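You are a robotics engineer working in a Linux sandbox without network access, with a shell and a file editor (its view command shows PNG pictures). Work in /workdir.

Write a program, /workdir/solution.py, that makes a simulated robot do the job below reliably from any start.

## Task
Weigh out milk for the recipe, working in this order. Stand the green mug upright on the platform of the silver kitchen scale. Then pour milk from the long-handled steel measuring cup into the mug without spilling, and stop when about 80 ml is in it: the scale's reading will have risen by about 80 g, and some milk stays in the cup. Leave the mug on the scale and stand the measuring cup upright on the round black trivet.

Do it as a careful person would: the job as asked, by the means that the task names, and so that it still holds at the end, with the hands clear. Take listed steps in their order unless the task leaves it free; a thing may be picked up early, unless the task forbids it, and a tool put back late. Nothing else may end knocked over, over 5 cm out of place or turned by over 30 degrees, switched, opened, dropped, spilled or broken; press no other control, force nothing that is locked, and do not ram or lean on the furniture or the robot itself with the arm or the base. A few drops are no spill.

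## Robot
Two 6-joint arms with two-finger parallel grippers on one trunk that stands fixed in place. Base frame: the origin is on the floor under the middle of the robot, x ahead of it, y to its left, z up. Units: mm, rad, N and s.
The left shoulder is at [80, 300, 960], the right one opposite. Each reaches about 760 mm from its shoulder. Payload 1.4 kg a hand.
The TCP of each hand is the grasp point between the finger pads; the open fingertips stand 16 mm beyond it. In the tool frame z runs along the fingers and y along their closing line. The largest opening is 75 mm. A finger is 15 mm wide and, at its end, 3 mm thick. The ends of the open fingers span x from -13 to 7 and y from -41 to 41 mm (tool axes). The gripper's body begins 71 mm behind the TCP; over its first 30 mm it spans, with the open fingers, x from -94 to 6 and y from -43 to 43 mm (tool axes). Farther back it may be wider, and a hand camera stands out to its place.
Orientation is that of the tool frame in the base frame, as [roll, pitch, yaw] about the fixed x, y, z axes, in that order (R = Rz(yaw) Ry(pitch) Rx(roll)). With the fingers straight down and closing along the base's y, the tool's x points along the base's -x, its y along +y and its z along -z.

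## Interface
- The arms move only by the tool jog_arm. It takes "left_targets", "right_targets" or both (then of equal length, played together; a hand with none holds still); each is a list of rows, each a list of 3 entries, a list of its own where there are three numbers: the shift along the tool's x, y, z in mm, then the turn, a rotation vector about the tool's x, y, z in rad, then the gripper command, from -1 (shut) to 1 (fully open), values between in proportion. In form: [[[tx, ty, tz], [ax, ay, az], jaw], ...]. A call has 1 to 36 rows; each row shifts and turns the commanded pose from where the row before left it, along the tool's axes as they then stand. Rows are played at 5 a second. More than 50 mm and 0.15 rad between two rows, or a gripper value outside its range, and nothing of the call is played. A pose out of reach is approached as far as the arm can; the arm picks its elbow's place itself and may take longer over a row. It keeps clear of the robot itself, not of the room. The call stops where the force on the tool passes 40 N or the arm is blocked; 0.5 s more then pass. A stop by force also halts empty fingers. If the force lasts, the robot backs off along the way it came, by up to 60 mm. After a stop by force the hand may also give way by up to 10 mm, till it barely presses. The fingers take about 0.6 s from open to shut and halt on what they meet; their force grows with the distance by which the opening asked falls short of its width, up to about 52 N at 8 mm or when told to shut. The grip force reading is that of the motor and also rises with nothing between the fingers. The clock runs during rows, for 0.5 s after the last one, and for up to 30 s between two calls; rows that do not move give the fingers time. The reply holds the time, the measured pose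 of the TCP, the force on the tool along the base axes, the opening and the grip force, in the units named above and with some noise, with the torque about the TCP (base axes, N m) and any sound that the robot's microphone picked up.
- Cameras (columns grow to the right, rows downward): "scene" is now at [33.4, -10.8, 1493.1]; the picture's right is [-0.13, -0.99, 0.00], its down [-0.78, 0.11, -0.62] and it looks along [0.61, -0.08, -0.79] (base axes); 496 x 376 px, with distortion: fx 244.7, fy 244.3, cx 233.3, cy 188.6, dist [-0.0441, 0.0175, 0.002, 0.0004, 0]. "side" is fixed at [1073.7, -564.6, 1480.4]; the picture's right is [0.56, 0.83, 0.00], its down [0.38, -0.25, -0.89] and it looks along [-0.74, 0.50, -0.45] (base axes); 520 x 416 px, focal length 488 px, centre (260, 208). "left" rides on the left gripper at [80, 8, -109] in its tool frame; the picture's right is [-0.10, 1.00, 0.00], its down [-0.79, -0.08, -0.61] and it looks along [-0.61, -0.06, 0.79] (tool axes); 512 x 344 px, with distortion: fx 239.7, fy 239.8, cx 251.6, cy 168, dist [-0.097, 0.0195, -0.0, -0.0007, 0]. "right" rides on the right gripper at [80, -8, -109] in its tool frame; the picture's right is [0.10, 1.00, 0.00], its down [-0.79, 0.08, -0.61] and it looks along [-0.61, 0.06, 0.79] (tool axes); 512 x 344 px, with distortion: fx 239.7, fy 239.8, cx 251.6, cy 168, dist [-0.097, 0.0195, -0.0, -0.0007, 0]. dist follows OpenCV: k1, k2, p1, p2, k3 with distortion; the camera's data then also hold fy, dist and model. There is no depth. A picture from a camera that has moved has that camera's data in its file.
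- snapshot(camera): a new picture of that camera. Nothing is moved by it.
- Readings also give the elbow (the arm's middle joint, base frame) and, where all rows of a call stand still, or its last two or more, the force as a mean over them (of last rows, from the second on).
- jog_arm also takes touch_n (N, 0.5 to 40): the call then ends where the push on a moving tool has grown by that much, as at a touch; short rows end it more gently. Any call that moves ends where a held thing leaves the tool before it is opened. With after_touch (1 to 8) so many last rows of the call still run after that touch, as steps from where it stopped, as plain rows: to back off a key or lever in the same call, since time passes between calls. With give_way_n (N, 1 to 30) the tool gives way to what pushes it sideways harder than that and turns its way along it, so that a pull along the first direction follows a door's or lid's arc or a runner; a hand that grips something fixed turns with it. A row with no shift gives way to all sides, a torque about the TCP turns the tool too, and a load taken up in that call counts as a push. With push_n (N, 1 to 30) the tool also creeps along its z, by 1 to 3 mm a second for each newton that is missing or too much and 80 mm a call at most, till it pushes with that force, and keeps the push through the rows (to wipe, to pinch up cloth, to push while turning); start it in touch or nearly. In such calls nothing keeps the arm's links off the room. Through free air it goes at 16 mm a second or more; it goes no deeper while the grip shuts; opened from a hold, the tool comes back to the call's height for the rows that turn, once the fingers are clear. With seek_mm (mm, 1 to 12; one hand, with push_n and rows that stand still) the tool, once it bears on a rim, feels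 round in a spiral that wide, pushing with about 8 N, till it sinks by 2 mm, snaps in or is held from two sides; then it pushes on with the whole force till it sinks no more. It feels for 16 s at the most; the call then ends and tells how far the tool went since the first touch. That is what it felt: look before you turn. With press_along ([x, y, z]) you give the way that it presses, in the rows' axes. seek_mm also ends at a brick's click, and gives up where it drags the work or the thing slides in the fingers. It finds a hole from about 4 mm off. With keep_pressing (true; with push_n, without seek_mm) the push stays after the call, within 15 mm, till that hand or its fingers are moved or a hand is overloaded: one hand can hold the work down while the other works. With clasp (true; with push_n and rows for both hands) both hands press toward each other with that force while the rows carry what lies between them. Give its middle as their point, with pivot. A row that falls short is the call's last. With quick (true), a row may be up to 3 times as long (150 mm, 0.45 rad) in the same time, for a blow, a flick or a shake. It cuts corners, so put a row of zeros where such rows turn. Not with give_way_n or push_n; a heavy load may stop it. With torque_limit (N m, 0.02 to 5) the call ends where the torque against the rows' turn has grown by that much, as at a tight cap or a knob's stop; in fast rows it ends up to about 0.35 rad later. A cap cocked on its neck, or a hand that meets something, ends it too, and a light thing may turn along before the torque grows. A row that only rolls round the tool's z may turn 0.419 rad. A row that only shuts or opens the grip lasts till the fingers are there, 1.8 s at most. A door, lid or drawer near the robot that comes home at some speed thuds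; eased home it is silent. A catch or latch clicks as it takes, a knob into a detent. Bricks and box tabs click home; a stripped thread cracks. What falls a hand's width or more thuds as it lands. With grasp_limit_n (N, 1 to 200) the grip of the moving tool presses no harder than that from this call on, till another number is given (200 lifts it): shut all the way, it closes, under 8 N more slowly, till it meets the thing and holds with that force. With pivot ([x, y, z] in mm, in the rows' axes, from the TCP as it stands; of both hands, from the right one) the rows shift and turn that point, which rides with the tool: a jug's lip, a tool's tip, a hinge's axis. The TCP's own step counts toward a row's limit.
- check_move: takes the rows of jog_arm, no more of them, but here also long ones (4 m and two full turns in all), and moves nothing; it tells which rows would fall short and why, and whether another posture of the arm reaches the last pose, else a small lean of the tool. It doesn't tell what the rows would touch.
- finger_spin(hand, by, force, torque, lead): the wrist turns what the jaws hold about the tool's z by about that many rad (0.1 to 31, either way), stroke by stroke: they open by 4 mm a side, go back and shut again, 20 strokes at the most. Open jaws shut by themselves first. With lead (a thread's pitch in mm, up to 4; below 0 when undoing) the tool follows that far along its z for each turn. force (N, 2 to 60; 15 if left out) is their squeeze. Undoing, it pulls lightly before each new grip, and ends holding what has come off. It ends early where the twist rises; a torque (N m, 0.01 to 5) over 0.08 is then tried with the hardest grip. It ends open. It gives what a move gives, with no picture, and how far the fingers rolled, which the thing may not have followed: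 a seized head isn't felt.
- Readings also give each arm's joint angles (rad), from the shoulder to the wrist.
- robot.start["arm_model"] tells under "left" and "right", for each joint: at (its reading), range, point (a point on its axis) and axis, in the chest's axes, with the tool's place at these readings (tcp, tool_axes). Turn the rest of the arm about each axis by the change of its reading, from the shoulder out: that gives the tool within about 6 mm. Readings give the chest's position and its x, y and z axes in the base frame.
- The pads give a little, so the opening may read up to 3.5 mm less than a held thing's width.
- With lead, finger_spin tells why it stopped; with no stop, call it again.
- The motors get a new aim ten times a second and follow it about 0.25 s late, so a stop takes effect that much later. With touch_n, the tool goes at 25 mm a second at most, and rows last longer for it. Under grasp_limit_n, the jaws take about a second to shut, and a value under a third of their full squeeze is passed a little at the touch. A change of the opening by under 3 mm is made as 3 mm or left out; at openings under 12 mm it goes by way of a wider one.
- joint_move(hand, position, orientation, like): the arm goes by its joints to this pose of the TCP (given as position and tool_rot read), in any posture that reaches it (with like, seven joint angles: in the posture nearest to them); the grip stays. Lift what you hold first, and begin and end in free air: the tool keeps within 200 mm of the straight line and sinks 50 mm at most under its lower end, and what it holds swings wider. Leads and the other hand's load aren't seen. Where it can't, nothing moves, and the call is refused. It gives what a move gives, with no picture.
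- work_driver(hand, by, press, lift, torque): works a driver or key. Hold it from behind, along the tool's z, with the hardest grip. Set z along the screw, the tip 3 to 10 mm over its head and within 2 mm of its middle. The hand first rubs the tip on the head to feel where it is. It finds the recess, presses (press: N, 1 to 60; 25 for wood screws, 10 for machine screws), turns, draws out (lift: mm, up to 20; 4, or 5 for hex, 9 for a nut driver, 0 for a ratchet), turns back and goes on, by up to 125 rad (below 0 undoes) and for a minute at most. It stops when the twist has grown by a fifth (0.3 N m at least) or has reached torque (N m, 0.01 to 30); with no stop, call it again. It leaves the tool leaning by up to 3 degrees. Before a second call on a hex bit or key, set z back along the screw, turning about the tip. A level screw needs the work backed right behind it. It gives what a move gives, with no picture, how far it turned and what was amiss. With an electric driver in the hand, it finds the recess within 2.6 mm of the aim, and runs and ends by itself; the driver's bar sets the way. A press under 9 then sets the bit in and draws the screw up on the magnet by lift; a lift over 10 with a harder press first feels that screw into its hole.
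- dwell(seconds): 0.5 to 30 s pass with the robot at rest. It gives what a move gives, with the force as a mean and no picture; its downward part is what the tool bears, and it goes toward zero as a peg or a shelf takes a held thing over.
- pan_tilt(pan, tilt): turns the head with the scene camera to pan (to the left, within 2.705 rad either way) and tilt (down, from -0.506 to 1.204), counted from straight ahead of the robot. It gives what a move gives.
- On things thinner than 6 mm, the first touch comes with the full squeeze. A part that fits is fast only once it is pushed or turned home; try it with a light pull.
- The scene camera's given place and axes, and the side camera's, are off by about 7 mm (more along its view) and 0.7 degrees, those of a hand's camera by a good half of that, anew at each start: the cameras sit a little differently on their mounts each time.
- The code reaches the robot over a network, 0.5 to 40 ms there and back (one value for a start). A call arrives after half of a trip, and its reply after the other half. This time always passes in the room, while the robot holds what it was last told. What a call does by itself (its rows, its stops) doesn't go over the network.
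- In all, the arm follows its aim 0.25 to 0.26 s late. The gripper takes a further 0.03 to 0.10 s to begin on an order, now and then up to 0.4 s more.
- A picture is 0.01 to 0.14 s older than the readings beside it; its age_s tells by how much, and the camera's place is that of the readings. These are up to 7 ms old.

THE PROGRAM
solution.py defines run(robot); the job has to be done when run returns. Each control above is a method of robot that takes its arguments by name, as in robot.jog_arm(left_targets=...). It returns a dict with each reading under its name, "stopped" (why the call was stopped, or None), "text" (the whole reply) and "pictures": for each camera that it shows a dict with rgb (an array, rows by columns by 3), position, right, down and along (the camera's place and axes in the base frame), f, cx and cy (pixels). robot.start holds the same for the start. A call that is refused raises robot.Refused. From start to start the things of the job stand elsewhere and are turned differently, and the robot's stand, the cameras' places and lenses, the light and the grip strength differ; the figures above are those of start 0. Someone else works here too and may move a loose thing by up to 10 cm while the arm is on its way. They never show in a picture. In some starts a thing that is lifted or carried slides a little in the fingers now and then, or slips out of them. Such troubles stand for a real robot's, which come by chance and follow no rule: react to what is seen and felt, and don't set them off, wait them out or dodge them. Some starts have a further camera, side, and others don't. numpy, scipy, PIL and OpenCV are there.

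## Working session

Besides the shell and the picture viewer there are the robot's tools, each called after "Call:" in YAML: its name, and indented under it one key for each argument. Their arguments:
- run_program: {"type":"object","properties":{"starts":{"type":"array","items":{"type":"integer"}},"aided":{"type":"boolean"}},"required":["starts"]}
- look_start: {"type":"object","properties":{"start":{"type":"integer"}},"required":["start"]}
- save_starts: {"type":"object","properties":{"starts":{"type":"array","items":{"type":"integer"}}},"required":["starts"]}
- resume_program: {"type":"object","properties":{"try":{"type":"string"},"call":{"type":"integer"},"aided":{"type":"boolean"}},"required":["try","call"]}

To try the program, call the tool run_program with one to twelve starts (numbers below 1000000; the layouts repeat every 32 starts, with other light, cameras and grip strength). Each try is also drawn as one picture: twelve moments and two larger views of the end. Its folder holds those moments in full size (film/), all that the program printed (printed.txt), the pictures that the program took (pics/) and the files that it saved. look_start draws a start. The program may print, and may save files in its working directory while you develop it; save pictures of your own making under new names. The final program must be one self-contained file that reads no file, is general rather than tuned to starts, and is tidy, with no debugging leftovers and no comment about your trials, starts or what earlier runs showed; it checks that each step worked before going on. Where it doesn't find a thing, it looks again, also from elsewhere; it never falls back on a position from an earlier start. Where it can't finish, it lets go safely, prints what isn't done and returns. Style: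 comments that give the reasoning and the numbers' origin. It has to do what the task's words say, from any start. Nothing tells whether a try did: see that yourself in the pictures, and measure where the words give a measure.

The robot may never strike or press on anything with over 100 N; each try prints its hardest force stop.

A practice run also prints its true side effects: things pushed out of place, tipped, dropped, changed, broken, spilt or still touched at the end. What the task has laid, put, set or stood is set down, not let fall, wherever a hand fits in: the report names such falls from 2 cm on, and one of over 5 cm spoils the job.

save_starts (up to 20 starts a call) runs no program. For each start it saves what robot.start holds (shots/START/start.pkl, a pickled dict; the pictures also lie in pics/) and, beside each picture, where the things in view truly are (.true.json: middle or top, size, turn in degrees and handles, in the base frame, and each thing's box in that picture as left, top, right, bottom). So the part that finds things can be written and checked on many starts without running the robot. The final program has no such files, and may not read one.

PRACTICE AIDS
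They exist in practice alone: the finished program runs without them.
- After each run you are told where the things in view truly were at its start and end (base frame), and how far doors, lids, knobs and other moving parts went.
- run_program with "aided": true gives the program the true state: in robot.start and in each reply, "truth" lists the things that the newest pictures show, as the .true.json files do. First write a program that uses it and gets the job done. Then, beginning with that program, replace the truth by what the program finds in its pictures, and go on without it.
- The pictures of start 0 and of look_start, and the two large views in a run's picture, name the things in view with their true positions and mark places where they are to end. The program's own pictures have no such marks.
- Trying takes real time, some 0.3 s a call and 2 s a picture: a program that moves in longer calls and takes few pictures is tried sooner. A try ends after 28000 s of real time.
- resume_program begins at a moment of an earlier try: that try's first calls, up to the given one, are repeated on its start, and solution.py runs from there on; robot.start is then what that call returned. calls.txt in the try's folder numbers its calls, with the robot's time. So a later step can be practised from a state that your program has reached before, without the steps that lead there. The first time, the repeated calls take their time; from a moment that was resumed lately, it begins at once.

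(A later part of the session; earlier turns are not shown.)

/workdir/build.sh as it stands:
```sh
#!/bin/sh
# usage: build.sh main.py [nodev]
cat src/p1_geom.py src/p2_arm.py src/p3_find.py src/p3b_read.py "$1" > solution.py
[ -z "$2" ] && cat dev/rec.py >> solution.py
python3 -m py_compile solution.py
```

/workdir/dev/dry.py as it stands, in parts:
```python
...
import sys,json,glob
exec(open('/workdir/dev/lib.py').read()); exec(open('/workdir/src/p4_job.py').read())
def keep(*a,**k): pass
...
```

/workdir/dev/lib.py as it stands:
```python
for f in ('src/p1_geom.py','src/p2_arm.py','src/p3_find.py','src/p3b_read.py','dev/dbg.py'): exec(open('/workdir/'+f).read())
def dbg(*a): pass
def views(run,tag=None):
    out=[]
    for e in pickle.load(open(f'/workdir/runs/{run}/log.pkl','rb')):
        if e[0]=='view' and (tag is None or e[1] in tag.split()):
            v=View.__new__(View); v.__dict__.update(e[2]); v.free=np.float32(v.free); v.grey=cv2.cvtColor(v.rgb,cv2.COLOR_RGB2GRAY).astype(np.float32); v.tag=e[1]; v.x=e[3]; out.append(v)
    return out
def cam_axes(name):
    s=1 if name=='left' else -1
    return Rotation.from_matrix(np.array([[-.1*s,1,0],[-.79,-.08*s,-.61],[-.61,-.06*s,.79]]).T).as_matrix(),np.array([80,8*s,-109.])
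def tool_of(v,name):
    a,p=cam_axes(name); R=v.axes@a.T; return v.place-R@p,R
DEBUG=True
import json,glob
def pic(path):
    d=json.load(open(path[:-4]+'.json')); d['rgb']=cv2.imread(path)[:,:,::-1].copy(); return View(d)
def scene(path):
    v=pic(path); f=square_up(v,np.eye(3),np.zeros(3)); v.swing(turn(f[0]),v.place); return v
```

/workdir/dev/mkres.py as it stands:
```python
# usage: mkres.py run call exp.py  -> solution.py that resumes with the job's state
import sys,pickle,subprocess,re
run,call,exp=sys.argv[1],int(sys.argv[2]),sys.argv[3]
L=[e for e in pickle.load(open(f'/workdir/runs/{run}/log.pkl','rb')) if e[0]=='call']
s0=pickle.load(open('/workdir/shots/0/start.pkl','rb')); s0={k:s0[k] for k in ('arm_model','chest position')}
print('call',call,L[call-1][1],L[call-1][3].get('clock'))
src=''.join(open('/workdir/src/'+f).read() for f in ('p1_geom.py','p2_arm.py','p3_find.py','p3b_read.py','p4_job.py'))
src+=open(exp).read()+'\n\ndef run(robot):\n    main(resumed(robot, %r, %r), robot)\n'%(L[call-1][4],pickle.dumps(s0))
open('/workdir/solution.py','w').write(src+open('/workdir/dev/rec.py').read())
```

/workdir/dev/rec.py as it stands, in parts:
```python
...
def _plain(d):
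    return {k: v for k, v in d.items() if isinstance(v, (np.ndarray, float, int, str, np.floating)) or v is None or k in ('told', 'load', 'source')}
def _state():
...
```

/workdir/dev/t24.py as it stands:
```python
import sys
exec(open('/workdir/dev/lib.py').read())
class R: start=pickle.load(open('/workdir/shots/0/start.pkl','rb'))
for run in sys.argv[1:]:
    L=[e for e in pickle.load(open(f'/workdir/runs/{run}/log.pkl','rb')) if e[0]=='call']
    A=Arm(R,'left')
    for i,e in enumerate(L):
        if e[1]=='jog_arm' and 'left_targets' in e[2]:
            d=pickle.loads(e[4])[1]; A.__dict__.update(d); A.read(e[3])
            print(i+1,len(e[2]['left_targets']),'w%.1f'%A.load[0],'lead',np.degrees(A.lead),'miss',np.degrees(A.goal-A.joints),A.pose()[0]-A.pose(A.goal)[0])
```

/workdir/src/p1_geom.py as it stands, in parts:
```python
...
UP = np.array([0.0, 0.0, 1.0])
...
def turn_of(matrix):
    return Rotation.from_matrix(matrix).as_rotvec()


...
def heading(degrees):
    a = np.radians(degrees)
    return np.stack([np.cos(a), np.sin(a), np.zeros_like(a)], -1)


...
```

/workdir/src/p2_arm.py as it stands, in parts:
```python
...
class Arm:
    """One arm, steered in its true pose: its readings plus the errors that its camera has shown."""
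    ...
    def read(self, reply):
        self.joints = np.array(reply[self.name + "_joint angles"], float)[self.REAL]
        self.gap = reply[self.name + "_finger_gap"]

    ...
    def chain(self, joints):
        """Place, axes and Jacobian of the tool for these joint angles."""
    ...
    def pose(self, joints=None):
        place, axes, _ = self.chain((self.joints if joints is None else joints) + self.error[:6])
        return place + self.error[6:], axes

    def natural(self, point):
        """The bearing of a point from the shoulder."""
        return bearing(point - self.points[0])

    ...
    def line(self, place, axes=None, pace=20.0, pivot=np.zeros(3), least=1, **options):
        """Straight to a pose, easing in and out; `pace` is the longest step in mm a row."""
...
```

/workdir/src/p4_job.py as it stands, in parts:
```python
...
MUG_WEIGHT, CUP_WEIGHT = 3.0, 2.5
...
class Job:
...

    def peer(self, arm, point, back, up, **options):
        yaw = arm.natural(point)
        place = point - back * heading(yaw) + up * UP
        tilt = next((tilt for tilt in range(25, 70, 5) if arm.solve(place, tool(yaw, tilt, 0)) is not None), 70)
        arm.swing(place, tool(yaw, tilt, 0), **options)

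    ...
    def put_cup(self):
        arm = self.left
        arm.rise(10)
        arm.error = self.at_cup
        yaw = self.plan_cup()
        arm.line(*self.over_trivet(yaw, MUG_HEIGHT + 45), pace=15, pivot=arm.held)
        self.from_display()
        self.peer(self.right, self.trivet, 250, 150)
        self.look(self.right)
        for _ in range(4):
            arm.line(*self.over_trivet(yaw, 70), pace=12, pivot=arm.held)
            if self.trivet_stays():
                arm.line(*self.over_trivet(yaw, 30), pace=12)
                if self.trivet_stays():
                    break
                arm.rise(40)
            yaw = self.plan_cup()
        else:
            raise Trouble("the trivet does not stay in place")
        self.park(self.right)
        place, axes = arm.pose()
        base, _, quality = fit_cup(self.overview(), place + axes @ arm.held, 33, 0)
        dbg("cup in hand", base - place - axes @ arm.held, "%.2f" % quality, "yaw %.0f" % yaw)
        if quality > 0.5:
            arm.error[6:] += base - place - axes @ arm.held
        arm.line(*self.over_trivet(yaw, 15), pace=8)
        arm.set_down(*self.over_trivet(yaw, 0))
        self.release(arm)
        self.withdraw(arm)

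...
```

```bash
cd /workdir && python3 - <<'E'
p='src/p4_job.py'; s=open(p).read()
s=s.replace("""    def peer(self, arm, point, back, up, **options):
        yaw = arm.natural(point)
""","""    def peer(self, arm, point, back, up, swerve=0.0, **options):
        yaw = arm.natural(point) + swerve
""").replace("self.peer(self.right, self.trivet, 250, 150)","self.peer(self.right, self.trivet, 280, 150, swerve=25)")
open(p,'w').write(s)
E
(python3 dev/dry.py 7 10 13 0 > /tmp/d1.txt & python3 dev/dry.py 29 30 16 1 > /tmp/d2.txt; wait); grep -h "put_cup\|TROUBLE" /tmp/d[12].txt; ./build.sh src/p4_job.py
```

```text
('put_cup', 'l floor') (1, 7)
('put_cup/release/release', 'l floor') (1, 7)
('put_cup/release/release', 'l cup') (10, 0)
('put_cup/withdraw', 'l floor') (15, 10)
('put_cup', 'l floor') (1, 29)
('put_cup/release/release', 'l floor') (1, 29)
('put_cup/release/release', 'l cup') (10, 1)
('put_cup/withdraw', 'l floor') (15, 29)
```

Call:
run_program:
  starts: [1,2,5,7,10,30]
  aided: true

```text
start 1: the program ran to its end; ended at 390 s after 210 calls; force stops 0; side effects: none; picture: runs/019_start1/film.png
truly, at the start (base frame, mm): mug middle [483.0, -186.0, 947.0], turned 17.0 degrees; kitchen scale pan top [588.0, 0.0, 918.0], turned -90.0 degrees; measuring cup middle [659.0, 123.0, 926.0], turned -90.0 degrees; trivet top [449.0, 315.0, 918.0], turned -35.0 degrees; trivet middle [449.0, 315.0, 909.0], turned -35.0 degrees; top right drawer unit drawer middle [559.0, -150.0, 781.0], slid to 0.0 (shut 0.0, open 475.0); kitchen scale tare button middle [484.0, -55.0, 919.0], slid to -0.0 (shut 0.0, open 2.0); second right drawer unit drawer middle [559.0, -150.0, 637.0], slid to 0.0 (shut 0.0, open 475.0); right base cupboard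 door middle [359.0, 251.0, 511.0], turned to 0.0 degrees (shut 0.0, open 108.0); crumb tub middle [722.0, 425.0, 926.0], turned -73.0 degrees
truly, at the end (base frame, mm): mug middle [595.0, -9.0, 965.0], turned 9.0 degrees; kitchen scale pan top [588.0, 0.0, 918.0], turned -90.0 degrees; measuring cup middle [466.0, 258.0, 944.0], turned -51.0 degrees; trivet top [449.0, 315.0, 918.0], turned -35.0 degrees; trivet middle [449.0, 315.0, 909.0], turned -35.0 degrees
truly, parts that move: top right drawer unit drawer slides from 0 (shut) to 475 (open) mm: 0 at the start, 0 to 0 on the way, 0 at the end; kitchen scale tare button slides from 0 (shut) to 2 (open) mm: -0 at the start, -0 to -0 on the way, -0 at the end; second right drawer unit drawer slides from 0 (shut) to 475 (open) mm: 0 at the start, 0 to 0 on the way, 0 at the end; right base cupboard door turns from 0 (shut) to 108 (open) degrees: 0 at the start, 0 to 0 on the way, 0 at the end
the trivet is not where it was

start 2: the program ran to its end; ended at 277 s after 160 calls; force stops 0; side effects: none; picture: runs/019_start2/film.png
truly, at the start (base frame, mm): mug middle [535.0, -306.0, 947.0], turned -148.0 degrees; kitchen scale pan top [588.0, -100.0, 918.0], turned -90.0 degrees; measuring cup middle [659.0, 23.0, 926.0], turned -90.0 degrees; trivet top [426.0, 190.0, 918.0], turned 103.0 degrees; trivet middle [426.0, 190.0, 909.0], turned 103.0 degrees; kitchen scale tare button middle [484.0, -155.0, 919.0], slid to -0.0 (shut 0.0, open 2.0); crumb tub middle [722.0, 325.0, 926.0], turned -73.0 degrees
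truly, at the end (base frame, mm): mug middle [594.0, -115.0, 965.0], turned -11.0 degrees; kitchen scale pan top [588.0, -100.0, 918.0], turned -90.0 degrees; measuring cup middle [431.0, 142.0, 944.0], turned -55.0 degrees; trivet top [426.0, 190.0, 918.0], turned 103.0 degrees; trivet middle [426.0, 190.0, 909.0], turned 103.0 degrees; kitchen scale tare button middle [484.0, -155.0, 919.0], slid to -0.0 (shut 0.0, open 2.0)
truly, parts that move: kitchen scale tare button slides from 0 (shut) to 2 (open) mm: -0 at the start, -0 to -0 on the way, -0 at the end; top right drawer unit drawer slides from 0 (shut) to 475 (open) mm: 0 at the start, 0 to 0 on the way, 0 at the end; second right drawer unit drawer slides from 0 (shut) to 475 (open) mm: 0 at the start, 0 to 0 on the way, 0 at the end
the right arm was stopped: stopped in row 7 (right hand): the held thing left the tool; the commanded pose is now the measured one

start 5: the program ran to its end; ended at 488 s after 249 calls; force stops 0; side effects: none; picture: runs/019_start5/film.png
truly, at the start (base frame, mm): mug middle [481.0, -274.0, 947.0], turned 118.0 degrees; kitchen scale pan top [588.0, -100.0, 918.0], turned -90.0 degrees; measuring cup middle [659.0, 23.0, 926.0], turned -90.0 degrees; trivet top [423.0, 159.0, 918.0], turned -39.0 degrees; trivet middle [423.0, 159.0, 909.0], turned -39.0 degrees; kitchen scale tare button middle [484.0, -155.0, 919.0], slid to -0.0 (shut 0.0, open 2.0); crumb tub middle [722.0, 325.0, 926.0], turned -73.0 degrees
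truly, at the end (base frame, mm): mug middle [551.0, -112.0, 965.0], turned 163.0 degrees; kitchen scale pan top [588.0, -100.0, 918.0], turned -90.0 degrees; measuring cup middle [434.0, 138.0, 944.0], turned -54.0 degrees; trivet top [422.0, 159.0, 918.0], turned -40.0 degrees; trivet middle [422.0, 159.0, 909.0], turned -40.0 degrees; kitchen scale tare button middle [484.0, -155.0, 919.0], slid to -0.0 (shut 0.0, open 2.0)
truly, parts that move: kitchen scale tare button slides from 0 (shut) to 2 (open) mm: -0 at the start, -0 to -0 on the way, -0 at the end; top right drawer unit drawer slides from 0 (shut) to 475 (open) mm: 0 at the start, 0 to 0 on the way, 0 at the end; second right drawer unit drawer slides from 0 (shut) to 475 (open) mm: 0 at the start, 0 to 0 on the way, 0 at the end
the right arm was stopped: stopped in row 10 (right hand): the held thing left the tool; the commanded pose is now the measured one
the trivet is not where it was
the trivet is not where it was

start 7: the program ran to its end; ended at 440 s after 217 calls; force stops 0; side effects: none; picture: runs/019_start7/film.png
truly, at the start (base frame, mm): mug middle [565.0, -266.0, 947.0], turned 16.0 degrees; kitchen scale pan top [588.0, -50.0, 918.0], turned -90.0 degrees; measuring cup middle [659.0, 73.0, 926.0], turned -90.0 degrees; trivet top [436.0, 242.0, 918.0], turned 163.0 degrees; trivet middle [436.0, 242.0, 909.0], turned 163.0 degrees; crumb tub middle [722.0, 375.0, 926.0], turned -73.0 degrees
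truly, at the end (base frame, mm): mug middle [597.0, -70.0, 965.0], turned -21.0 degrees; kitchen scale pan top [588.0, -50.0, 918.0], turned -90.0 degrees; measuring cup middle [470.0, 225.0, 944.0], turned -41.0 degrees; trivet top [435.0, 242.0, 918.0], turned 163.0 degrees; trivet middle [435.0, 242.0, 909.0], turned 163.0 degrees; kitchen scale tare button middle [484.0, -105.0, 919.0], slid to -0.0 (shut 0.0, open 2.0)
truly, parts that move: kitchen scale tare button slides from 0 (shut) to 2 (open) mm: -0 at the start, -0 to -0 on the way, -0 at the end; top right drawer unit drawer slides from 0 (shut) to 475 (open) mm: 0 at the start, 0 to 0 on the way, 0 at the end; second right drawer unit drawer slides from 0 (shut) to 475 (open) mm: 0 at the start, 0 to 0 on the way, 0 at the end
the scale is not where it was
the scale is not where it was
the scale is not where it was
the scale is not where it was

start 10: the program crashed; ended at 111 s after 58 calls; force stops 0; side effects: cup is still touched; picture: runs/019_start10/film.png
truly, at the start (base frame, mm): mug middle [550.0, -336.0, 947.0], turned 9.0 degrees; kitchen scale pan top [638.0, -100.0, 918.0], turned -90.0 degrees; measuring cup middle [709.0, 23.0, 926.0], turned -90.0 degrees; trivet top [470.0, 192.0, 918.0], turned -46.0 degrees; trivet middle [470.0, 192.0, 909.0], turned -46.0 degrees; kitchen scale tare button middle [534.0, -155.0, 919.0], slid to -0.0 (shut 0.0, open 2.0); top right drawer unit drawer middle [609.0, -250.0, 781.0], slid to 0.0 (shut 0.0, open 475.0); kitchen scale middle [620.0, -100.0, 909.0], turned -90.0 degrees; second right drawer unit drawer middle [609.0, -250.0, 637.0], slid to 0.0 (shut 0.0, open 475.0); right base cupboard door middle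 [409.0, 151.0, 511.0], turned to 0.0 degrees (shut 0.0, open 108.0)
truly, at the end (base frame, mm): mug middle [643.0, -115.0, 965.0], turned -1.0 degrees; kitchen scale pan top [638.0, -100.0, 918.0], turned -90.0 degrees; measuring cup middle [705.0, 26.0, 1090.0], turned -86.0 degrees; trivet top [470.0, 192.0, 918.0], turned -46.0 degrees; kitchen scale tare button middle [534.0, -155.0, 919.0], slid to -0.0 (shut 0.0, open 2.0); kitchen scale middle [620.0, -100.0, 909.0], turned -90.0 degrees; top right drawer unit drawer middle [609.0, -250.0, 781.0], slid to 0.0 (shut 0.0, open 475.0); herb jar lid middle [884.0, 193.0, 1028.0], turned 11.0 degrees; herb jar middle [884.0, 193.0, 967.0], turned 11.0 degrees; lid middle [1020.0, -90.0, 1054.0], turned -80.0 degrees; jar of pasta sauce middle [1020.0, -90.0, 979.0], turned -80.0 degrees; trivet middle [470.0, 192.0, 909.0], turned -46.0 degrees; breadcrumb canister lid middle [1050.0, 20.0, 1019.0], turned -100.0 degrees; second right drawer unit drawer middle [609.0, -250.0, 637.0], slid to 0.0 (shut 0.0, open 475.0); topping canister lid middle [977.0, 229.0, 1011.0], turned -70.0 degrees; breadcrumb canister middle [1050.0, 20.0, 960.0], turned -100.0 degrees
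truly, parts that move: kitchen scale tare button slides from 0 (shut) to 2 (open) mm: -0 at the start, -0 to -0 on the way, -0 at the end; top right drawer unit drawer slides from 0 (shut) to 475 (open) mm: 0 at the start, 0 to 0 on the way, 0 at the end; second right drawer unit drawer slides from 0 (shut) to 475 (open) mm: 0 at the start, 0 to 0 on the way, 0 at the end; right base cupboard door turns from 0 (shut) to 108 (open) degrees: 0 at the start, 0 to 0 on the way, 0 at the end
the left arm was stopped: stopped in row 24 (left hand): the arm was blocked; the commanded pose is now the measured one
Traceback (most recent call last):
  File "solution.py", line 1248, in run
    job.step(tasks[0])
    ~~~~~~~~^^^^^^^^^^
  File "solution.py", line 1232, in step
    self.take_cup()
    ~~~~~~~~~~~~~^^
  File "solution.py", line 1046, in take_cup
    arm.line(at_height(place, SCALE_TOP + MUG_HEIGHT + CUP_HEIGHT + 50), axes, pace=10)
    ~~~~~~~~^^^^^^^^^^^^^^^^^^^^^^^^^^^^^^^^^^^^^^^^^^^^^^^^^^^^^^^^^^^^^^^^^^^^^^^^^^^
  File "solution.py", line 391, in line
    self.follow(path[1:], **options)
    ~~~~~~~~~~~^^^^^^^^^^^^^^^^^^^^^
  File "solution.py", line 379, in follow
    self.send(commands, **options)
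    ~~~~~~~~~^^^^^^^^^^^^^^^^^^^^^
  File "solution.py", line 369, in send
    raise Trouble("the %s arm was stopped: %s" % (self.name, reply["stopped"] or "out of reach"))
<run_path>.Trouble: the left arm was stopped: stopped in row 24 (left hand): the arm was blocked; the commanded pose is now the measured one

During handling of the above exception, another exception occurred:

Traceback (most recent call last):
  File "solution.py", line 1303, in run
    try: _run(_Rec(robot))
         ~~~~^^^^^^^^^^^^^
  File "solution.py", line 1252, in run
    job.let_go()
    ~~~~~~~~~~^^
  File "solution.py", line 928, in let_go
    arm.shift(15 * UP, pace=8)
    ~~~~~~~~~^^^^^^^^^^^^^^^^^
  File "solution.py", line 394, in shift
    self.line(self.pose(self.goal)[0] + vector, **options)
    ~~~~~~~~~^^^^^^^^^^^^^^^^^^^^^^^^^^^^^^^^^^^^^^^^^^^^^
  File "solution.py", line 391, in line
    self.follow(path[1:], **options)
    ~~~~~~~~~~~^^^^^^^^^^^^^^^^^^^^^
  File "solution.py", line 379, in follow
    self.send(commands, **options)
    ~~~~~~~~~^^^^^^^^^^^^^^^^^^^^^
  File "solution.py", line 369, in send
    raise Trouble("the %s arm was stopped: %s" % (self.name, reply["stopped"] or "out of reach"))
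<run_path>.Trouble: the left arm was stopped: stopped in row 3 (left hand): the arm was blocked; the commanded pose is now the measured one

start 30: the program ran to its end; ended at 190 s after 79 calls; force stops 0; side effects: none; picture: runs/019_start30/film.png
truly, at the start (base frame, mm): mug middle [562.0, -93.0, 947.0], turned 42.0 degrees; kitchen scale pan top [588.0, 150.0, 918.0], turned -90.0 degrees; measuring cup middle [659.0, 273.0, 926.0], turned -90.0 degrees; trivet top [444.0, 355.0, 918.0], turned 97.0 degrees; trivet middle [444.0, 355.0, 909.0], turned 97.0 degrees; top right drawer unit drawer middle [559.0, 0.0, 781.0], slid to 0.0 (shut 0.0, open 475.0); kitchen scale tare button middle [484.0, 95.0, 919.0], slid to -0.0 (shut 0.0, open 2.0); second right drawer unit drawer middle [559.0, 0.0, 637.0], slid to 0.0 (shut 0.0, open 475.0)
truly, at the end (base frame, mm): mug middle [655.0, -126.0, 947.0], turned 44.0 degrees; kitchen scale pan top [588.0, 150.0, 918.0], turned -90.0 degrees; measuring cup middle [659.0, 273.0, 926.0], turned -90.0 degrees; trivet top [444.0, 355.0, 918.0], turned 97.0 degrees; trivet middle [444.0, 355.0, 909.0], turned 97.0 degrees; kitchen scale tare button middle [484.0, 95.0, 919.0], slid to -0.0 (shut 0.0, open 2.0)
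truly, parts that move: top right drawer unit drawer slides from 0 (shut) to 475 (open) mm: 0 at the start, 0 to 0 on the way, 0 at the end; kitchen scale tare button slides from 0 (shut) to 2 (open) mm: -0 at the start, -0 to -0 on the way, -0 at the end; second right drawer unit drawer slides from 0 (shut) to 475 (open) mm: 0 at the start, 0 to 0 on the way, 0 at the end
the mug is not where it was
the mug is out of reach
the mug is out of reach
the mug is out of reach
the mug is out of reach
the mug is out of reach
the mug is out of reach
the mug is out of reach
```

```bash
cd /workdir && f(){ grep -v "^ sq\|^read\|^tip\|^down\|^low\|^  scale\|^  trivet" runs/$1/dbg.txt | cut -c1-120; }; f 019_start10 | tail -22; echo ------; f 019_start30 | head -24; echo -----; f 019_start2 | grep -v "^spot\|^watch"; python3 dev/t24.py 019_start10 | tail -8; tail -4 runs/019_start10/calls.txt | cut -c1-400
```

```text
plan right handle 10 take 26 put 18 final 3 34 55 58
mug r [ 7.2 -2.8  9.1] lean 0 0.84
mug r [ -6.4   4.6 -10.4] lean 0 0.88
at mug [0.4 0.5 0.2]
gap 10.8
held 10.4 [ 4.8 -0.9  2.3] 3 0.84
held 10.4 [ 0.3  0.2 -0.2] 4 0.84
  cup [720.8  68.8 900. ] -90.0 0.77
  mug [ 637.8 -114.   918. ] 0.83
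TODO ['milk', 'cup'] 35
scale r [ 2.8  6.2 -0.2] 0.70
scale r [-1.2 -0.5 -1.7] 0.68
watch l [-35.1  -6.8  -1. ] 0.63
cup [-3.3  4.1  7.3] 0.95
cup [-5.6 -1.2 -2.7] 0.85
cup [-2.2  0.6 -1.6] 0.70
at cup [-0.3  0.   1.9]
at cup [-0.1 -0.2  1.8]
shut 2.2 [-1.7 -1.5  0.7]
STOP 57 stopped in row 24 (left hand): the arm was blocked; the commanded pose is now the measured one
TROUBLE the left arm was stopped: stopped in row 24 (left hand): the arm was blocked; the commanded pose is now the meas
STOP 58 stopped in row 3 (left hand): the arm was blocked; the commanded pose is now the measured one
------
  cup [660.1 323.7 900. ] -90.0 0.95
  mug [ 549.5 -103.7  900. ] 0.86
TODO ['mug', 'milk', 'cup'] 6
scale l [ 3.9 -6.4 -1.1] 0.69
mug l [-6.   1.9  4.6] lean 0 0.83
plan left handle 45 take -40 put -32 final 53 58 43 75
mug l [ 38.2 -13.    5.5] lean 0 0.41
TROUBLE the mug is not where it was 12
  cup [659.  323.4 900. ] -90.0 0.96
  mug [ 643.7 -137.7  900. ] 0.88
TODO ['mug', 'milk', 'cup'] 18
scale r [ 4.8 -8.  -1.9] 0.81
mug r [-9.2  5.9  2.2] lean 0 0.95
plan right handle 45 take 46 put 11 final 10 61 99 105
TROUBLE the mug is out of reach 22
  cup [659.  323.6 900. ] -90.0 0.96
  mug [ 643.5 -137.3  900. ] 0.88
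TODO ['mug', 'milk', 'cup'] 27
scale r [-0.5 -1.6 -2. ] 0.80
mug r [-5.9  8.9  4.8] lean 0 0.94
plan right handle 45 take 47 put 11 final 9 61 99 105
TROUBLE the mug is out of reach 31
  cup [659.2 323.2 900. ] -90.0 0.96
  mug [ 644.2 -137.8  900. ] 0.88
-----
  cup [665.4  64.  900. ] -91.5 0.86
  mug [ 556.6 -301.   900. ] 0.85
TODO ['mug', 'milk', 'cup'] 4
scale r [-5.1  1.7  2.2] 0.78
mug r [-3.1  2.8  0.9] lean 0 0.77
plan right handle -140 take 0 put 20 final -121 34 43 43
mug r [-4.1  1.6 -0.4] lean 0 0.81
mug r [-0.8 -2.  -0.4] lean 0 0.81
at mug [0.8 0.1 1.1]
gap 7.4
STOP 16 stopped in row 7 (right hand): the held thing left the tool; the commanded pose is now the measured one
TROUBLE the right arm was stopped: stopped in row 7 (right hand): the held thing left the tool; the commanded pose is no
  cup [665.1  63.2 900. ] -91.5 0.84
  mug [ 539.7 -285.4  900. ] 0.87
TODO ['mug', 'milk', 'cup'] 21
scale r [1.  1.3 0.5] 0.77
mug r [-4.4  0.6 -0.9] lean 0 0.92
plan right handle 175 take 2 put 20 final -167 34 43 43
mug r [-3.   0.2  0.9] lean 0 0.92
mug r [-0.7  1.5 -1.7] lean 0 0.90
at mug [-0.5 -1.1 -1.1]
gap 7.4
held 7.4 [1.  0.7 1.3] 1 0.92
held 6.6 [ 5.9  2.6 -0.9] 5 0.82
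  cup [666.3  63.3 900. ] -91.5 0.80
  mug [ 583.6 -116.   918. ] 0.85
TODO ['milk', 'cup'] 47
scale r [-4.7  0.7 -5.4] 0.70
scale r [-2.3 -0.3  2.1] 0.70
cup [-1.8  6.6  8.8] 0.90
cup [-1.5 -2.5 -2.6] 0.83
cup [-0.9 -0.3 -0.2] 0.60
at cup [ 0.5 -0.3  6.6]
at cup [ 1.1 -0.   6. ]
shut 2.2 [0.3 1.2 7.4]
lift 2.2 [ 2.3 -0.5 -2.1]
scale r [1.3 1.3 1.1] 0.73
scale r [-1.7 -0.4 -1.6] 0.73
poured 78
trivet [-11.4 -23.8   0. ] 0.32
trivet [15.4 16.8  0. ] 0.61
trivet [14.7 15.4  0. ] 0.38
cup in hand [-0.1  1.4  0. ] 0.78 yaw -1
  cup [424.  182.3 900. ] -55.5 0.62
  mug [ 583. -115.  918.] 0.84
TODO [] 160
50 11 w0.0 lead [ 0.15  0.45  0.45 -0.4   0.2  -0.3 ] miss [ 0.03  0.38 -0.02 -0.61  0.22  0.06] [-0.01  0.19  2.14]
51 1 w0.0 lead [ 0.15  0.68  0.45 -0.77  0.33 -0.3 ] miss [-0.09 -0.02 -0.02 -0.21 -0.29  0.06] [-0.5  -0.47 -0.49]
52 13 w0.0 lead [ 0.15  0.45 -0.45  0.4   0.2  -0.3 ] miss [-0.01  0.38 -0.29  0.    0.29  0.17] [-0.6   0.04  1.97]
53 1 w0.0 lead [ 0.15  0.68 -0.63  0.4   0.37  0.15] miss [-0.01 -0.14 -0.01  0.12  0.   -0.  ] [-0.03 -0.13 -1.13]
55 4 w0.0 lead [ 0.15  0.68 -0.63  0.4   0.37  0.15] miss [-0.01 -0.14  0.11 -0.57 -0.23 -0.12] [-0.02 -0.04 -1.7 ]
56 12 w1.0 lead [ 0.15  0.45  0.45 -0.4  -0.2   0.3 ] miss [-0.16 -0.18 -0.31 -1.52  0.05 -0.39] [-1.37 -1.05 -6.11]
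57 24 w2.5 lead [ 0.15 -0.45 -0.45  0.4  -0.2  -0.3 ] miss [-0.05 -0.75  0.1  -1.75  0.22 -0.9 ] [ 1.57 -1.43 -9.95]
58 3 w2.5 lead [-0.   -0.45 -0.45  0.4   0.09  1.51] miss [-0.   -0.09 -0.56  0.19 -0.   -0.8 ] [-0.15  0.04 -4.54]
55 100.4 s jog_arm
56 103.3 s jog_arm
57 109.2 s jog_arm
58 110.9 s jog_arm
```

```bash
cd /workdir && python3 dev/t24.py 019_start2 | grep -v "w0.0" | cut -c1-150; python3 dev/t24.py 019_start7 | grep -v "w0.0" | head -8| cut -c1-150;  python3 - <<'E'
import pickle
L=[e for e in pickle.load(open('/workdir/runs/019_start10/log.pkl','rb')) if e[0]=='call']
for k in (55,56,57): print(L[k][3]['text'][:900]); print(L[k][2]['left_targets'][-3:])
E
```

```text
76 12 w1.0 lead [-0.07  0.45  0.45 -0.4  -0.2   0.3 ] miss [ 0.01 -0.15 -0.05 -0.39 -0.39 -1.07] [ 0.34  1.25 -4.59]
77 24 w2.5 lead [-0.07 -0.45 -0.45  0.4  -0.2  -0.3 ] miss [ 0.06 -0.63  0.59  0.01  0.01 -0.15] [ 2.32 -0.47 -2.06]
78 33 w2.5 lead [ 0.15  0.45 -0.45  0.4  -0.2  -0.3 ] miss [-0.02  0.29  0.75  0.11 -0.48 -0.2 ] [ 1.04  0.64 10.  ]
80 14 w2.5 lead [-0.15  0.45 -0.45 -0.4  -0.2   0.3 ] miss [-0.13  0.1   0.68  0.2  -0.61 -0.38] [ 0.57 -0.26  7.53]
82 5 w2.5 lead [-0.15 -0.45  0.45 -0.4  -0.2  -0.3 ] miss [-0.1  -0.25  0.97  0.45 -0.46 -0.18] [ 1.48 -1.19  7.19]
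83 1 w2.5 lead [-0.21 -0.6   1.03  0.2  -0.48 -0.41] miss [ 0.01 -0.13  0.17  0.22  0.11 -0.07] [ 0.18 -0.42  0.8 ]
99 3 w2.5 lead [-0.21  0.45  1.03  0.2   0.2  -0.41] miss [ 0.22  0.27 -0.13  0.06 -0.26 -0.08] [1.87 2.67 2.15]
101 5 w2.5 lead [-0.21  0.45 -0.45 -0.4  -0.2   0.3 ] miss [-0.05  0.07  0.82 -0.03 -0.06 -0.5 ] [ 0.18 -0.85  7.26]
103 5 w2.5 lead [-0.15  0.45 -0.45 -0.4  -0.2   0.3 ] miss [ 0.01  0.01  0.84  0.58 -0.17 -0.56] [ 0.91 -0.22  9.19]
105 5 w2.5 lead [-0.15  0.45 -0.45 -0.4  -0.2   0.3 ] miss [-0.07  0.02  0.59  0.25 -0.3  -0.22] [ 0.43 -0.42  6.1 ]
107 5 w2.5 lead [-0.15  0.45 -0.45 -0.4  -0.2   0.3 ] miss [-0.07  0.07  0.77  0.32 -0.4  -0.5 ] [ 0.64 -0.26  8.29]
109 5 w2.5 lead [-0.15  0.45 -0.45 -0.4  -0.2   0.3 ] miss [-0.09  0.04  0.78  0.21 -0.29 -0.44] [ 0.25 -0.63  7.65]
111 5 w2.5 lead [-0.15  0.45 -0.45 -0.4  -0.2   0.3 ] miss [-0.08 -0.05  0.95  0.22 -0.05 -0.3 ] [-0.03 -1.16  8.1 ]
113 5 w2.5 lead [-0.15  0.45 -0.45 -0.4  -0.2   0.3 ] miss [-0.13 -0.05  1.    0.12 -0.1  -0.45] [-0.34 -1.53  7.99]
115 5 w2.5 lead [-0.15  0.45 -0.45 -0.4  -0.2   0.3 ] miss [-0.12  0.05  0.75  0.3   0.03 -0.73] [-1.12 -1.33  7.6 ]
117 5 w2.3 lead [-0.15  0.45 -0.45 -0.4   0.2   0.3 ] miss [-0.14 -0.01  0.74  0.79 -0.47 -0.68] [-0.19 -0.62  9.06]
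119 5 w2.2 lead [-0.15  0.45 -0.45 -0.4   0.2   0.3 ] miss [-0.04  0.1   0.62  0.29 -0.57 -0.43] [0.75 0.52 7.48]
121 5 w2.1 lead [-0.15  0.45 -0.45 -0.4  -0.2   0.3 ] miss [-0.06 -0.04  0.54  0.51 -0.1  -0.45] [-0.33 -0.54  5.88]
123 5 w2.0 lead [-0.15  0.45 -0.45 -0.4   0.2   0.3 ] miss [ 0.04  0.08  0.55  0.61 -0.51 -0.58] [0.98 1.2  7.77]
125 5 w1.9 lead [-0.15  0.45 -0.45 -0.4   0.2   0.3 ] miss [ 0.03  0.11  0.87  0.11 -0.07 -0.51] [0.09 0.26 8.65]
127 3 w1.8 lead [-0.15  0.45 -0.45 -0.4   0.2   0.3 ] miss [ 0.03  0.29  0.48  0.47 -0.42 -0.43] [0.17 1.45 9.08]
129 14 w1.7 lead [ 0.15 -0.45  0.45  0.4  -0.2  -0.3 ] miss [ 0.14 -0.85  0.81  0.66 -0.36 -0.53] [ 3.96 -0.13 -0.29]
132 32 w1.7 lead [ 0.15 -0.45  0.45  0.4  -0.2  -0.3 ] miss [ 0.1  -0.58  0.9   0.62  0.09 -0.7 ] [ 2.32 -1.05  3.2 ]
133 11 w1.7 lead [ 0.15 -0.45 -0.45  0.4   0.2  -0.3 ] miss [ 0.07 -0.7   0.71  1.29 -0.29 -0.64] [ 3.17 -0.87  3.25]
134 2 w1.7 lead [ 0.15 -0.45  0.45  0.4  -0.2  -0.3 ] miss [-0.05 -0.63  0.6   0.2  -0.17 -0.36] [ 1.73 -1.76 -1.31]
135 36 w1.7 lead [-0.15 -0.45  0.45 -0.4   0.2   0.3 ] miss [-1.74 -1.65  2.23 -1.    3.24 -0.67] [  3.84 -27.59   0.42]
136 7 w1.7 lead [-0.15 -0.45  0.45 -0.4   0.2   0.3 ] miss [-0.25 -0.28  0.51 -0.88 -0.03 -0.67] [ 0.55 -2.85 -1.42]
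141 10 w1.7 lead [-0.15  0.45  0.45 -0.4   0.2  -0.3 ] miss [-0.25 -0.3   0.59 -0.88 -0.26 -0.55] [ 0.73 -2.55 -1.45]
143 4 w1.7 lead [ 0.15 -0.45  0.45 -0.4   0.2  -0.3 ] miss [-0.23 -0.13  0.71 -1.   -0.75 -0.44] [ 0.36 -1.12  0.19]
145 6 w1.7 lead [-0.15  0.45  0.45 -0.4  -0.2  -0.3 ] miss [-0.23 -0.01  0.47 -0.99 -0.41 -0.32] [ 0.14 -1.61 -0.66]
149 3 w1.7 lead [-0.15  0.45  0.45 -0.4  -0.2  -0.3 ] miss [-0.19  0.01  0.25 -0.85 -0.25 -0.32] [-0.14 -1.23 -1.32]
150 5 w1.7 lead [-0.15  0.45  0.45 -0.4  -0.2  -0.3 ] miss [-0.19  0.16  0.36 -1.05 -0.25 -0.32] [ 0.18 -1.56 -0.43]
56 12 w1.0 lead [ 0.23  0.45  0.45 -0.4  -0.2   0.3 ] miss [-0.16  0.29 -0.45 -1.57 -0.11 -0.37] [-1.98 -0.65 -7.31]
57 24 w2.5 lead [ 0.23 -0.45 -0.45  0.4  -0.2  -0.3 ] miss [-0.04 -0.3   0.32  0.19  0.35  0.43] [ 0.53 -1.92  0.68]
58 33 w2.5 lead [ 0.15  0.45 -0.45  0.4  -0.2   0.3 ] miss [ 0.13  0.7   0.3   0.11 -0.05 -0.03] [ 0.04  2.12 10.42]
60 15 w2.5 lead [-0.15  0.45 -0.45 -0.4  -0.2   0.3 ] miss [0.09 0.6  0.28 0.25 0.32 0.16] [-1.15  1.18  9.92]
62 7 w2.5 lead [-0.15  0.45  0.45 -0.4  -0.2   0.3 ] miss [-0.08  0.58  0.46  0.17 -0.2   0.14] [-0.73  0.27 10.68]
63 1 w2.5 lead [-0.15  0.8   0.73  0.2  -0.32  0.38] miss [-0.08  0.52  0.06 -0.12 -0.08  0.14] [-1.3   0.31  5.55]
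64 1 w2.5 lead [-0.15  1.11  0.73 -0.2  -0.32  0.47] miss [-0.08  0.18  0.06 -0.12 -0.08  0.14] [-0.63 -0.25  1.94]
65 1 w2.5 lead [-0.15  1.21  0.73 -0.27 -0.32  0.55] miss [ 0.04  0.    0.06 -0.12  0.03  0.14] [0.28 0.17 0.13]
clock: 103.3
left_position: [678.5, -14.6, 995.5]
left_tool_rot: [1.494, -0.035, 0.96]
left_ft_force: [-0.9, 0.8, -0.2]
left_wrist_torque: [-0.08, 0.06, -0.03]
left_finger_gap: 2.2
left_grip_force: 57.2
left_joint angles: [0.508, 0.965, 0.0, 1.41, -0.88, 1.466, -1.597]
left_elbow: [267.0, 185.0, 1109.9]
right_position: [460.6, -174.8, 954.3]
right_tool_rot: [2.328, -0.246, 2.094]
right_ft_force: [-1.8, -0.5, 0.3]
right_wrist_torque: [0.04, 0.05, 0.07]
right_finger_gap: 0.0
right_grip_force: 45.7
right_joint angles: [0.012, 0.14, 0.0, 2.124, 0.187, 1.045, 1.36]
right_elbow: [117.2, -299.0, 1221.0]
left joints allow a turn about the tool's z of: [0.349, -3.491]
chest position: [-0.2, -0.1, 960.0]
chest axes: [[1.0, 0.0, 0.0], [0.0, 1.0, 0.0], [0.0, 0.0, 1.0]]
head pan, tilt: [-0.002, 0.799]
[[[0.008940442861693996, 0.7176673421085372, -0.1781374587841388], [-0.011173782890490019, 6.022495053887235e-05, -0.004464994321203907], -0.9377777777777778], [[0.0038822889977467795, 0.4505591404672634, -0.10494880783083783], [-0.007025975307442393, 4.299028610186407e-05, -0.0028092034637562414], -0.9688888888888889], [[0.0011610782816368994, 0.15317839783028978, -0.03293655817518396], [-0.0024010846372046154, 1.907144901636206e-05, -0.0009596712051649058], -1.0]]
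clock: 109.2
left_position: [675.4, -11.8, 1143.1]
left_tool_rot: [1.501, -0.025, 0.958]
left_ft_force: [-1.0, 1.8, -0.6]
left_wrist_torque: [-0.12, -0.04, 0.01]
left_finger_gap: 2.2
left_grip_force: 57.4
left_joint angles: [0.506, 0.728, 0.0, 1.21, -0.436, 1.463, -1.588]
left_elbow: [231.1, 205.0, 1157.0]
right_position: [460.7, -175.1, 954.3]
right_tool_rot: [2.326, -0.246, 2.092]
right_ft_force: [-0.1, -0.4, -0.2]
right_wrist_torque: [-0.01, -0.05, -0.03]
right_finger_gap: 0.0
right_grip_force: 45.3
right_joint angles: [0.01, 0.14, 0.0, 2.124, 0.185, 1.045, 1.358]
right_elbow: [117.2, -299.0, 1221.0]
left joints allow a turn about the tool's z of: [0.349, -3.491]
chest position: [-0.2, -0.1, 960.0]
chest axes: [[1.0, 0.0, 0.0], [0.0, 1.0, 0.0], [0.0, 0.0, 1.0]]
head pan, tilt: [-0.002, 0.799]
stops so far: 1
stopped in row 24 (left hand): the arm was blocked; the commanded pose is now
[[[0.2454962650801545, 3.1858747870648276, 0.348134385300986], [-7.593621133407075e-07, 5.800857848366683e-07, 2.48748333978812e-07], -1.0], [[0.14911487222708975, 1.932796277724669, 0.21270184870199535], [2.8936215335944797e-06, 4.1337471689944206e-07, -1.44562307022841e-07], -1.0], [[0.05026656674815278, 0.6477596901500092, 0.0737471932691819], [5.576001036771963e-06, 2.822932936842426e-07, -4.3191304539895727e-07], -1.0]]
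clock: 110.9
left_position: [674.9, -11.3, 1152.2]
left_tool_rot: [1.51, -0.01, 0.956]
left_ft_force: [-0.9, 1.8, -0.6]
left_wrist_torque: [-0.15, -0.04, 0.01]
left_finger_gap: 2.2
left_grip_force: 57.4
left_joint angles: [0.506, 0.719, 0.0, 1.178, -0.387, 1.463, -1.574]
left_elbow: [229.9, 206.2, 1159.0]
right_position: [460.8, -175.3, 954.3]
right_tool_rot: [2.326, -0.246, 2.092]
right_ft_force: [-0.4, -0.7, -0.1]
right_wrist_torque: [-0.01, -0.01, -0.01]
right_finger_gap: 0.0
right_grip_force: 45.3
right_joint angles: [0.01, 0.14, 0.0, 2.122, 0.185, 1.045, 1.358]
right_elbow: [117.2, -299.0, 1221.0]
left joints allow a turn about the tool's z of: [0.349, -3.491]
chest position: [-0.1, -0.1, 960.0]
chest axes: [[1.0, 0.0, -0.0001], [0.0, 1.0, 0.0], [0.0001, 0.0, 1.0]]
head pan, tilt: [-0.002, 0.799]
stops so far: 2
stopped in row 3 (left hand): the arm was blocked; the commanded pose i
[[[0.6033313125915133, 26.53174942955275, 0.5835382886646431], [-0.0653614990177897, 0.0015912203851318218, 0.006742751504247679], -1.0], [[-0.015753344291613725, 27.414898048390498, -3.4334368864629763], [-0.028900058778535825, -0.0001613492137908273, 0.003114346174260791], -1.0], [[0.09540998503037355, 3.746967906294461, 0.2924776086751555], [1.5898485524910596e-05, 1.2856071287926643e-06, -1.1362311696394376e-06], -1.0]]
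```

```bash
cd /workdir && cat > dev/t32.py <<'E'
exec(open('/workdir/dev/lib.py').read())
class R: start=pickle.load(open('/workdir/shots/0/start.pkl','rb'))
out=[]
for f in glob.glob('/workdir/runs/01[89]*/log.pkl')+glob.glob('/workdir/runs/02*/log.pkl'):
    try: L=[e for e in pickle.load(open(f,'rb')) if e[0]=='call']
    except Exception: continue
    for i,e in enumerate(L):
        for k,n in ((1,'left'),(2,'right')):
            if e[1]=='jog_arm' and n+'_targets' in e[2] and len(e[2][n+'_targets'])<36:
                A=Arm(R,n); A.__dict__.update(pickle.loads(e[4])[k]); A.read(e[3]); p,ax,_=A.chain(A.joints)
                out.append((np.linalg.norm(A.told[0]-p),f.split('/')[3],i+1,n,len(e[2][n+'_targets']),A.told[0]-p,np.degrees(np.linalg.norm(turn_of(A.told[1]@ax.T))),p,e[3][n+'_ft_force'],e[3]['clock']-L[i-1][3].get('clock',0),e[3]['stopped']))
for o in sorted(out,key=lambda o:-o[0])[:24]: print('%.0f'%o[0],*o[1:6],'%.1f'%o[6],*o[7:9],'%.1f'%o[9],o[10])
E
python3 dev/t32.py
```

```text
277 019_start30 46 right 35 [ 60.09 269.57 -17.13] 0.4 [ 381.1  -238.64 1103.61] [-6.2, -5.6, -4.6] 112.5 None
277 019_start30 64 right 35 [ 55.66 270.4  -16.17] 0.5 [ 386.   -239.48 1102.56] [-0.2, -0.8, 0.5] 156.6 None
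276 019_start30 37 right 35 [ 59.32 268.7  -16.24] 0.5 [ 382.86 -240.36 1102.9 ] [-1.8, -3.1, -1.2] 90.9 None
275 019_start30 55 right 35 [ 59.45 268.4  -17.11] 0.6 [ 381.84 -238.1  1104.23] [-2.8, -3.0, -2.6] 134.7 None
275 019_start30 19 right 35 [ 56.62 269.06 -12.44] 0.5 [ 380.87 -227.66 1099.53] [1.5, -1.0, 0.5] 47.3 None
275 019_start30 28 right 35 [ 55.78 268.61 -13.69] 0.4 [ 387.09 -236.53 1099.85] [-1.9, -3.1, -1.9] 69.3 None
275 019_start30 73 right 35 [ 57.04 268.21 -15.77] 0.4 [ 385.94 -239.25 1102.54] [-5.3, -4.9, -5.6] 178.5 None
274 019_start30 75 right 12 [166.98 214.15 -34.99] 0.6 [ 373.68 -389.78 1100.37] [0.3, 0.6, 0.3] 181.7 None
272 019_start30 3 right 11 [208.55 161.45 -66.83] 1.1 [ 159.04 -463.51 1106.7 ] [0.2, 0.7, -1.1] 2.7 None
272 019_start30 48 right 12 [165.24 212.95 -37.02] 0.8 [ 373.27 -389.38 1096.59] [0.1, 0.7, 1.3] 115.8 None
272 019_start30 39 right 12 [166.18 212.2  -34.47] 0.5 [ 374.47 -389.19 1099.19] [-11.0, -1.9, -7.1] 94.1 None
271 019_start30 57 right 12 [165.22 212.63 -33.83] 0.5 [ 374.56 -389.22 1099.9 ] [5.2, 1.9, 4.5] 138.0 None
271 019_start30 16 right 1 [252.07  99.92 -10.28] 0.6 [  26.32 -519.19 1163.59] [1.3, 1.0, -0.2] 0.8 None
271 019_start30 4 right 10 [252.06  99.84  -9.95] 0.7 [  26.33 -519.11 1163.26] [1.2, -0.4, 1.3] 2.5 None
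271 019_start30 66 right 12 [164.6  212.81 -34.53] 1.3 [ 375.67 -389.27 1101.14] [-1.7, -0.1, 0.1] 159.9 None
271 019_start30 21 right 12 [164.83 212.68 -34.11] 0.9 [ 375.69 -388.99 1098.78] [-2.8, 0.5, -1.2] 50.6 None
271 019_start30 30 right 12 [164.5  212.78 -33.39] 0.9 [ 375.08 -389.42 1098.54] [-4.1, -0.3, -1.9] 72.7 None
271 019_start30 60 right 3 [166.02 213.35 -16.21] 1.0 [ 368.28 -390.84 1106.57] [10.8, 4.0, 6.8] 1.1 None
270 019_start30 34 right 24 [251.17  99.01 -15.58] 0.5 [  23.94 -523.58 1163.06] [2.5, -0.2, 1.9] 5.3 None
270 019_start30 79 right 24 [250.04 101.77 -14.97] 0.4 [  28.14 -527.31 1162.71] [2.7, 1.0, 0.0] 5.3 None
270 019_start30 61 right 24 [249.91 101.76 -14.83] 0.6 [  26.96 -527.74 1161.91] [2.7, 0.0, 2.9] 5.3 None
270 019_start30 78 right 3 [164.53 214.   -11.98] 1.1 [ 372.47 -390.56 1105.97] [1.6, 0.0, -1.0] 1.1 None
270 019_start30 25 right 24 [250.21 100.88 -14.6 ] 0.5 [  26.88 -525.76 1161.89] [1.7, 1.9, -0.2] 5.4 None
270 019_start30 70 right 24 [250.51  99.94 -15.59] 0.5 [  26.63 -525.27 1163.39] [2.5, -0.6, 3.0] 5.3 None
```

```bash
cd /workdir && sed -i "s/k in ('told', 'load', 'source')/k in ('told', 'load', 'source', 'tip')/" dev/rec.py && sed -i "s|    try: L=|    R.start=pickle.load(open('/workdir/shots/%d/start.pkl'%(int(f.split('/')[3].split('start')[1])%32),'rb'))\n    try: L=|" dev/t32.py && python3 dev/t32.py
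```

```text
129 019_start5 18 right 22 [ 60.83 113.89  -3.64] 21.3 [ 538.59 -251.37 1034.18] [-0.2, 0.2, -0.5] 31.8 stopped in row 10 (right hand): the held thing left the tool; the commanded pose is now the measured one
60 019_start10 57 left 24 [-11.18   4.24  59.24] 8.6 [ 675.19  -11.69 1142.58] [-1.0, 1.8, -0.6] 5.9 stopped in row 24 (left hand): the arm was blocked; the commanded pose is now the measured one
48 019_start10 58 left 3 [-7.14  3.92 47.67] 6.0 [ 674.75  -11.44 1151.87] [-0.9, 1.8, -0.6] 1.7 stopped in row 3 (left hand): the arm was blocked; the commanded pose is now the measured one
45 019_start2 77 left 24 [-6.71  3.18 43.93] 5.9 [ 650.22  -11.3  1123.61] [-0.5, 0.0, -5.1] 5.3 None
44 019_start5 72 left 24 [-7.04  1.44 43.7 ] 5.7 [ 639.95    3.49 1135.07] [0.2, -1.1, -4.6] 5.3 None
41 018_start0 53 left 24 [-5.1   0.96 40.91] 5.4 [ 664.07   42.19 1105.  ] [-0.3, -0.2, -5.4] 5.4 None
41 019_start7 135 left 24 [-4.96  0.36 40.74] 5.4 [ 639.88   43.34 1131.45] [-0.1, 0.0, -4.8] 5.3 None
41 019_start7 57 left 24 [-6.36  0.89 40.39] 5.7 [ 641.41   47.35 1131.18] [0.8, 0.2, -4.3] 5.3 None
38 019_start7 80 left 3 [-4.6   5.08 37.81] 5.7 [ 506.56 -130.59 1139.67] [-1.9, 1.5, -5.2] 155.2 None
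38 019_start1 63 left 24 [-3.85 -0.05 38.02] 5.3 [ 670.97   85.43 1107.58] [-0.5, 0.2, -4.9] 5.3 None
34 019_start2 38 right 2 [ 6.96  6.24 33.05] 5.9 [ 587.52 -143.94 1016.01] [7.8, 2.6, -1.4] 64.5 None
34 019_start5 226 left 2 [-6.51 -0.8  32.86] 4.1 [ 640.01    3.32 1155.33] [0.9, -0.7, -3.4] 0.9 None
33 019_start2 83 left 1 [-4.31  6.02 32.11] 5.5 [ 498.21 -187.99 1119.85] [6.1, -6.1, -2.9] 0.7 None
33 019_start5 225 left 24 [-5.85 -1.15 32.37] 4.0 [ 642.3     1.94 1146.39] [4.6, -2.0, -3.0] 5.5 None
33 019_start5 179 left 24 [-5.58  1.39 32.07] 4.0 [ 646.44    4.51 1146.42] [-0.1, -2.3, -3.4] 5.3 None
33 019_start2 82 left 5 [-5.07  6.41 31.52] 5.6 [ 499.39 -188.66 1126.24] [3.5, -3.5, -1.6] 141.8 None
31 019_start5 129 left 11 [-7.06  1.55 30.25] 4.4 [ 485.29 -185.26 1128.96] [0.3, 0.8, -3.9] 2.7 None
31 019_start10 22 right 7 [ 9.79 -0.6  29.44] 5.8 [ 524.77 -307.66 1014.65] [-1.8, 1.3, -7.3] 2.0 None
31 019_start7 165 left 5 [ 0.13  3.42 30.56] 5.7 [ 512.94 -122.09 1131.31] [-4.8, 2.3, -3.0] 346.0 None
30 019_start2 105 left 5 [-2.04  3.7  29.52] 5.4 [ 507.48 -181.78 1131.33] [-5.2, 3.8, -2.8] 184.3 None
29 019_start2 133 left 11 [-6.44  2.57 28.67] 4.1 [ 492.16 -193.67 1130.01] [1.0, -0.4, -3.1] 2.8 None
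29 019_start2 34 right 7 [ 8.54  3.42 27.77] 4.8 [ 534.68 -312.86 1028.57] [0.1, -0.1, -4.9] 1.9 None
29 019_start2 80 left 14 [-2.1   3.46 28.85] 5.5 [ 495.74 -197.76 1139.71] [-4.8, 3.4, -2.5] 139.7 None
29 019_start2 101 left 5 [-0.92  4.19 28.64] 5.7 [ 500.81 -187.85 1125.26] [-3.5, 2.5, -3.0] 180.6 None
```

```bash
cd /workdir && cat > src/expD.py <<'E'

def main(job, robot):
    arm = job.left; arm.tip = TIP
    arm.load = CUP_WEIGHT, arm.load[1]
    p0, axes = arm.pose(arm.goal); g0 = arm.goal
    def rep(tag, f):
        try: f(); s = 'ok'
        except Trouble as t: s = str(t)[20:75]
        r = robot.last; p, ax, _ = arm.chain(arm.joints)
        print(tag, s, 'clock', r['clock'], 'err', arm.told[0] - p, 'miss', np.degrees(arm.goal - arm.joints), r['left_ft_force'])
    back = -heading(arm.natural(p0))
    rep('retract', lambda: arm.line(p0 + 130 * UP + 60 * back, axes, pace=10))
    rep('down', lambda: arm.line(p0 + 30 * UP, axes, pace=10))
    rep('slow', lambda: arm.line(p0 + 130 * UP, axes, pace=5))
    rep('down', lambda: arm.line(p0 + 30 * UP, axes, pace=10))
    send = arm.send
    def relaxed(commands, **k): send(list(commands) + [arm.goal], **k)
    arm.send = relaxed
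    rep('relaxed', lambda: arm.line(p0 + 130 * UP, axes, pace=10))
    arm.send = send
    for k in range(8):
        rep('push %d' % k, lambda: arm.send([arm.goal + arm.lead * (1 + k / 4)]))
E
python3 - <<'E' >> src/expD.py
import pickle,numpy as np
from scipy.spatial.transform import Rotation
d=pickle.load(open('/workdir/shots/10/start.pkl','rb')); m=d['arm_model']['left']
print('TIP = np.array(%s), np.array(%s)'%((np.array(d['chest position'])+m['tcp']).tolist(),Rotation.from_matrix(np.transpose(m['tool_axes'])).as_matrix().tolist()))
E
python3 dev/mkres.py 019_start10 56 src/expD.py
```

```text
call 56 jog_arm 103.3
```

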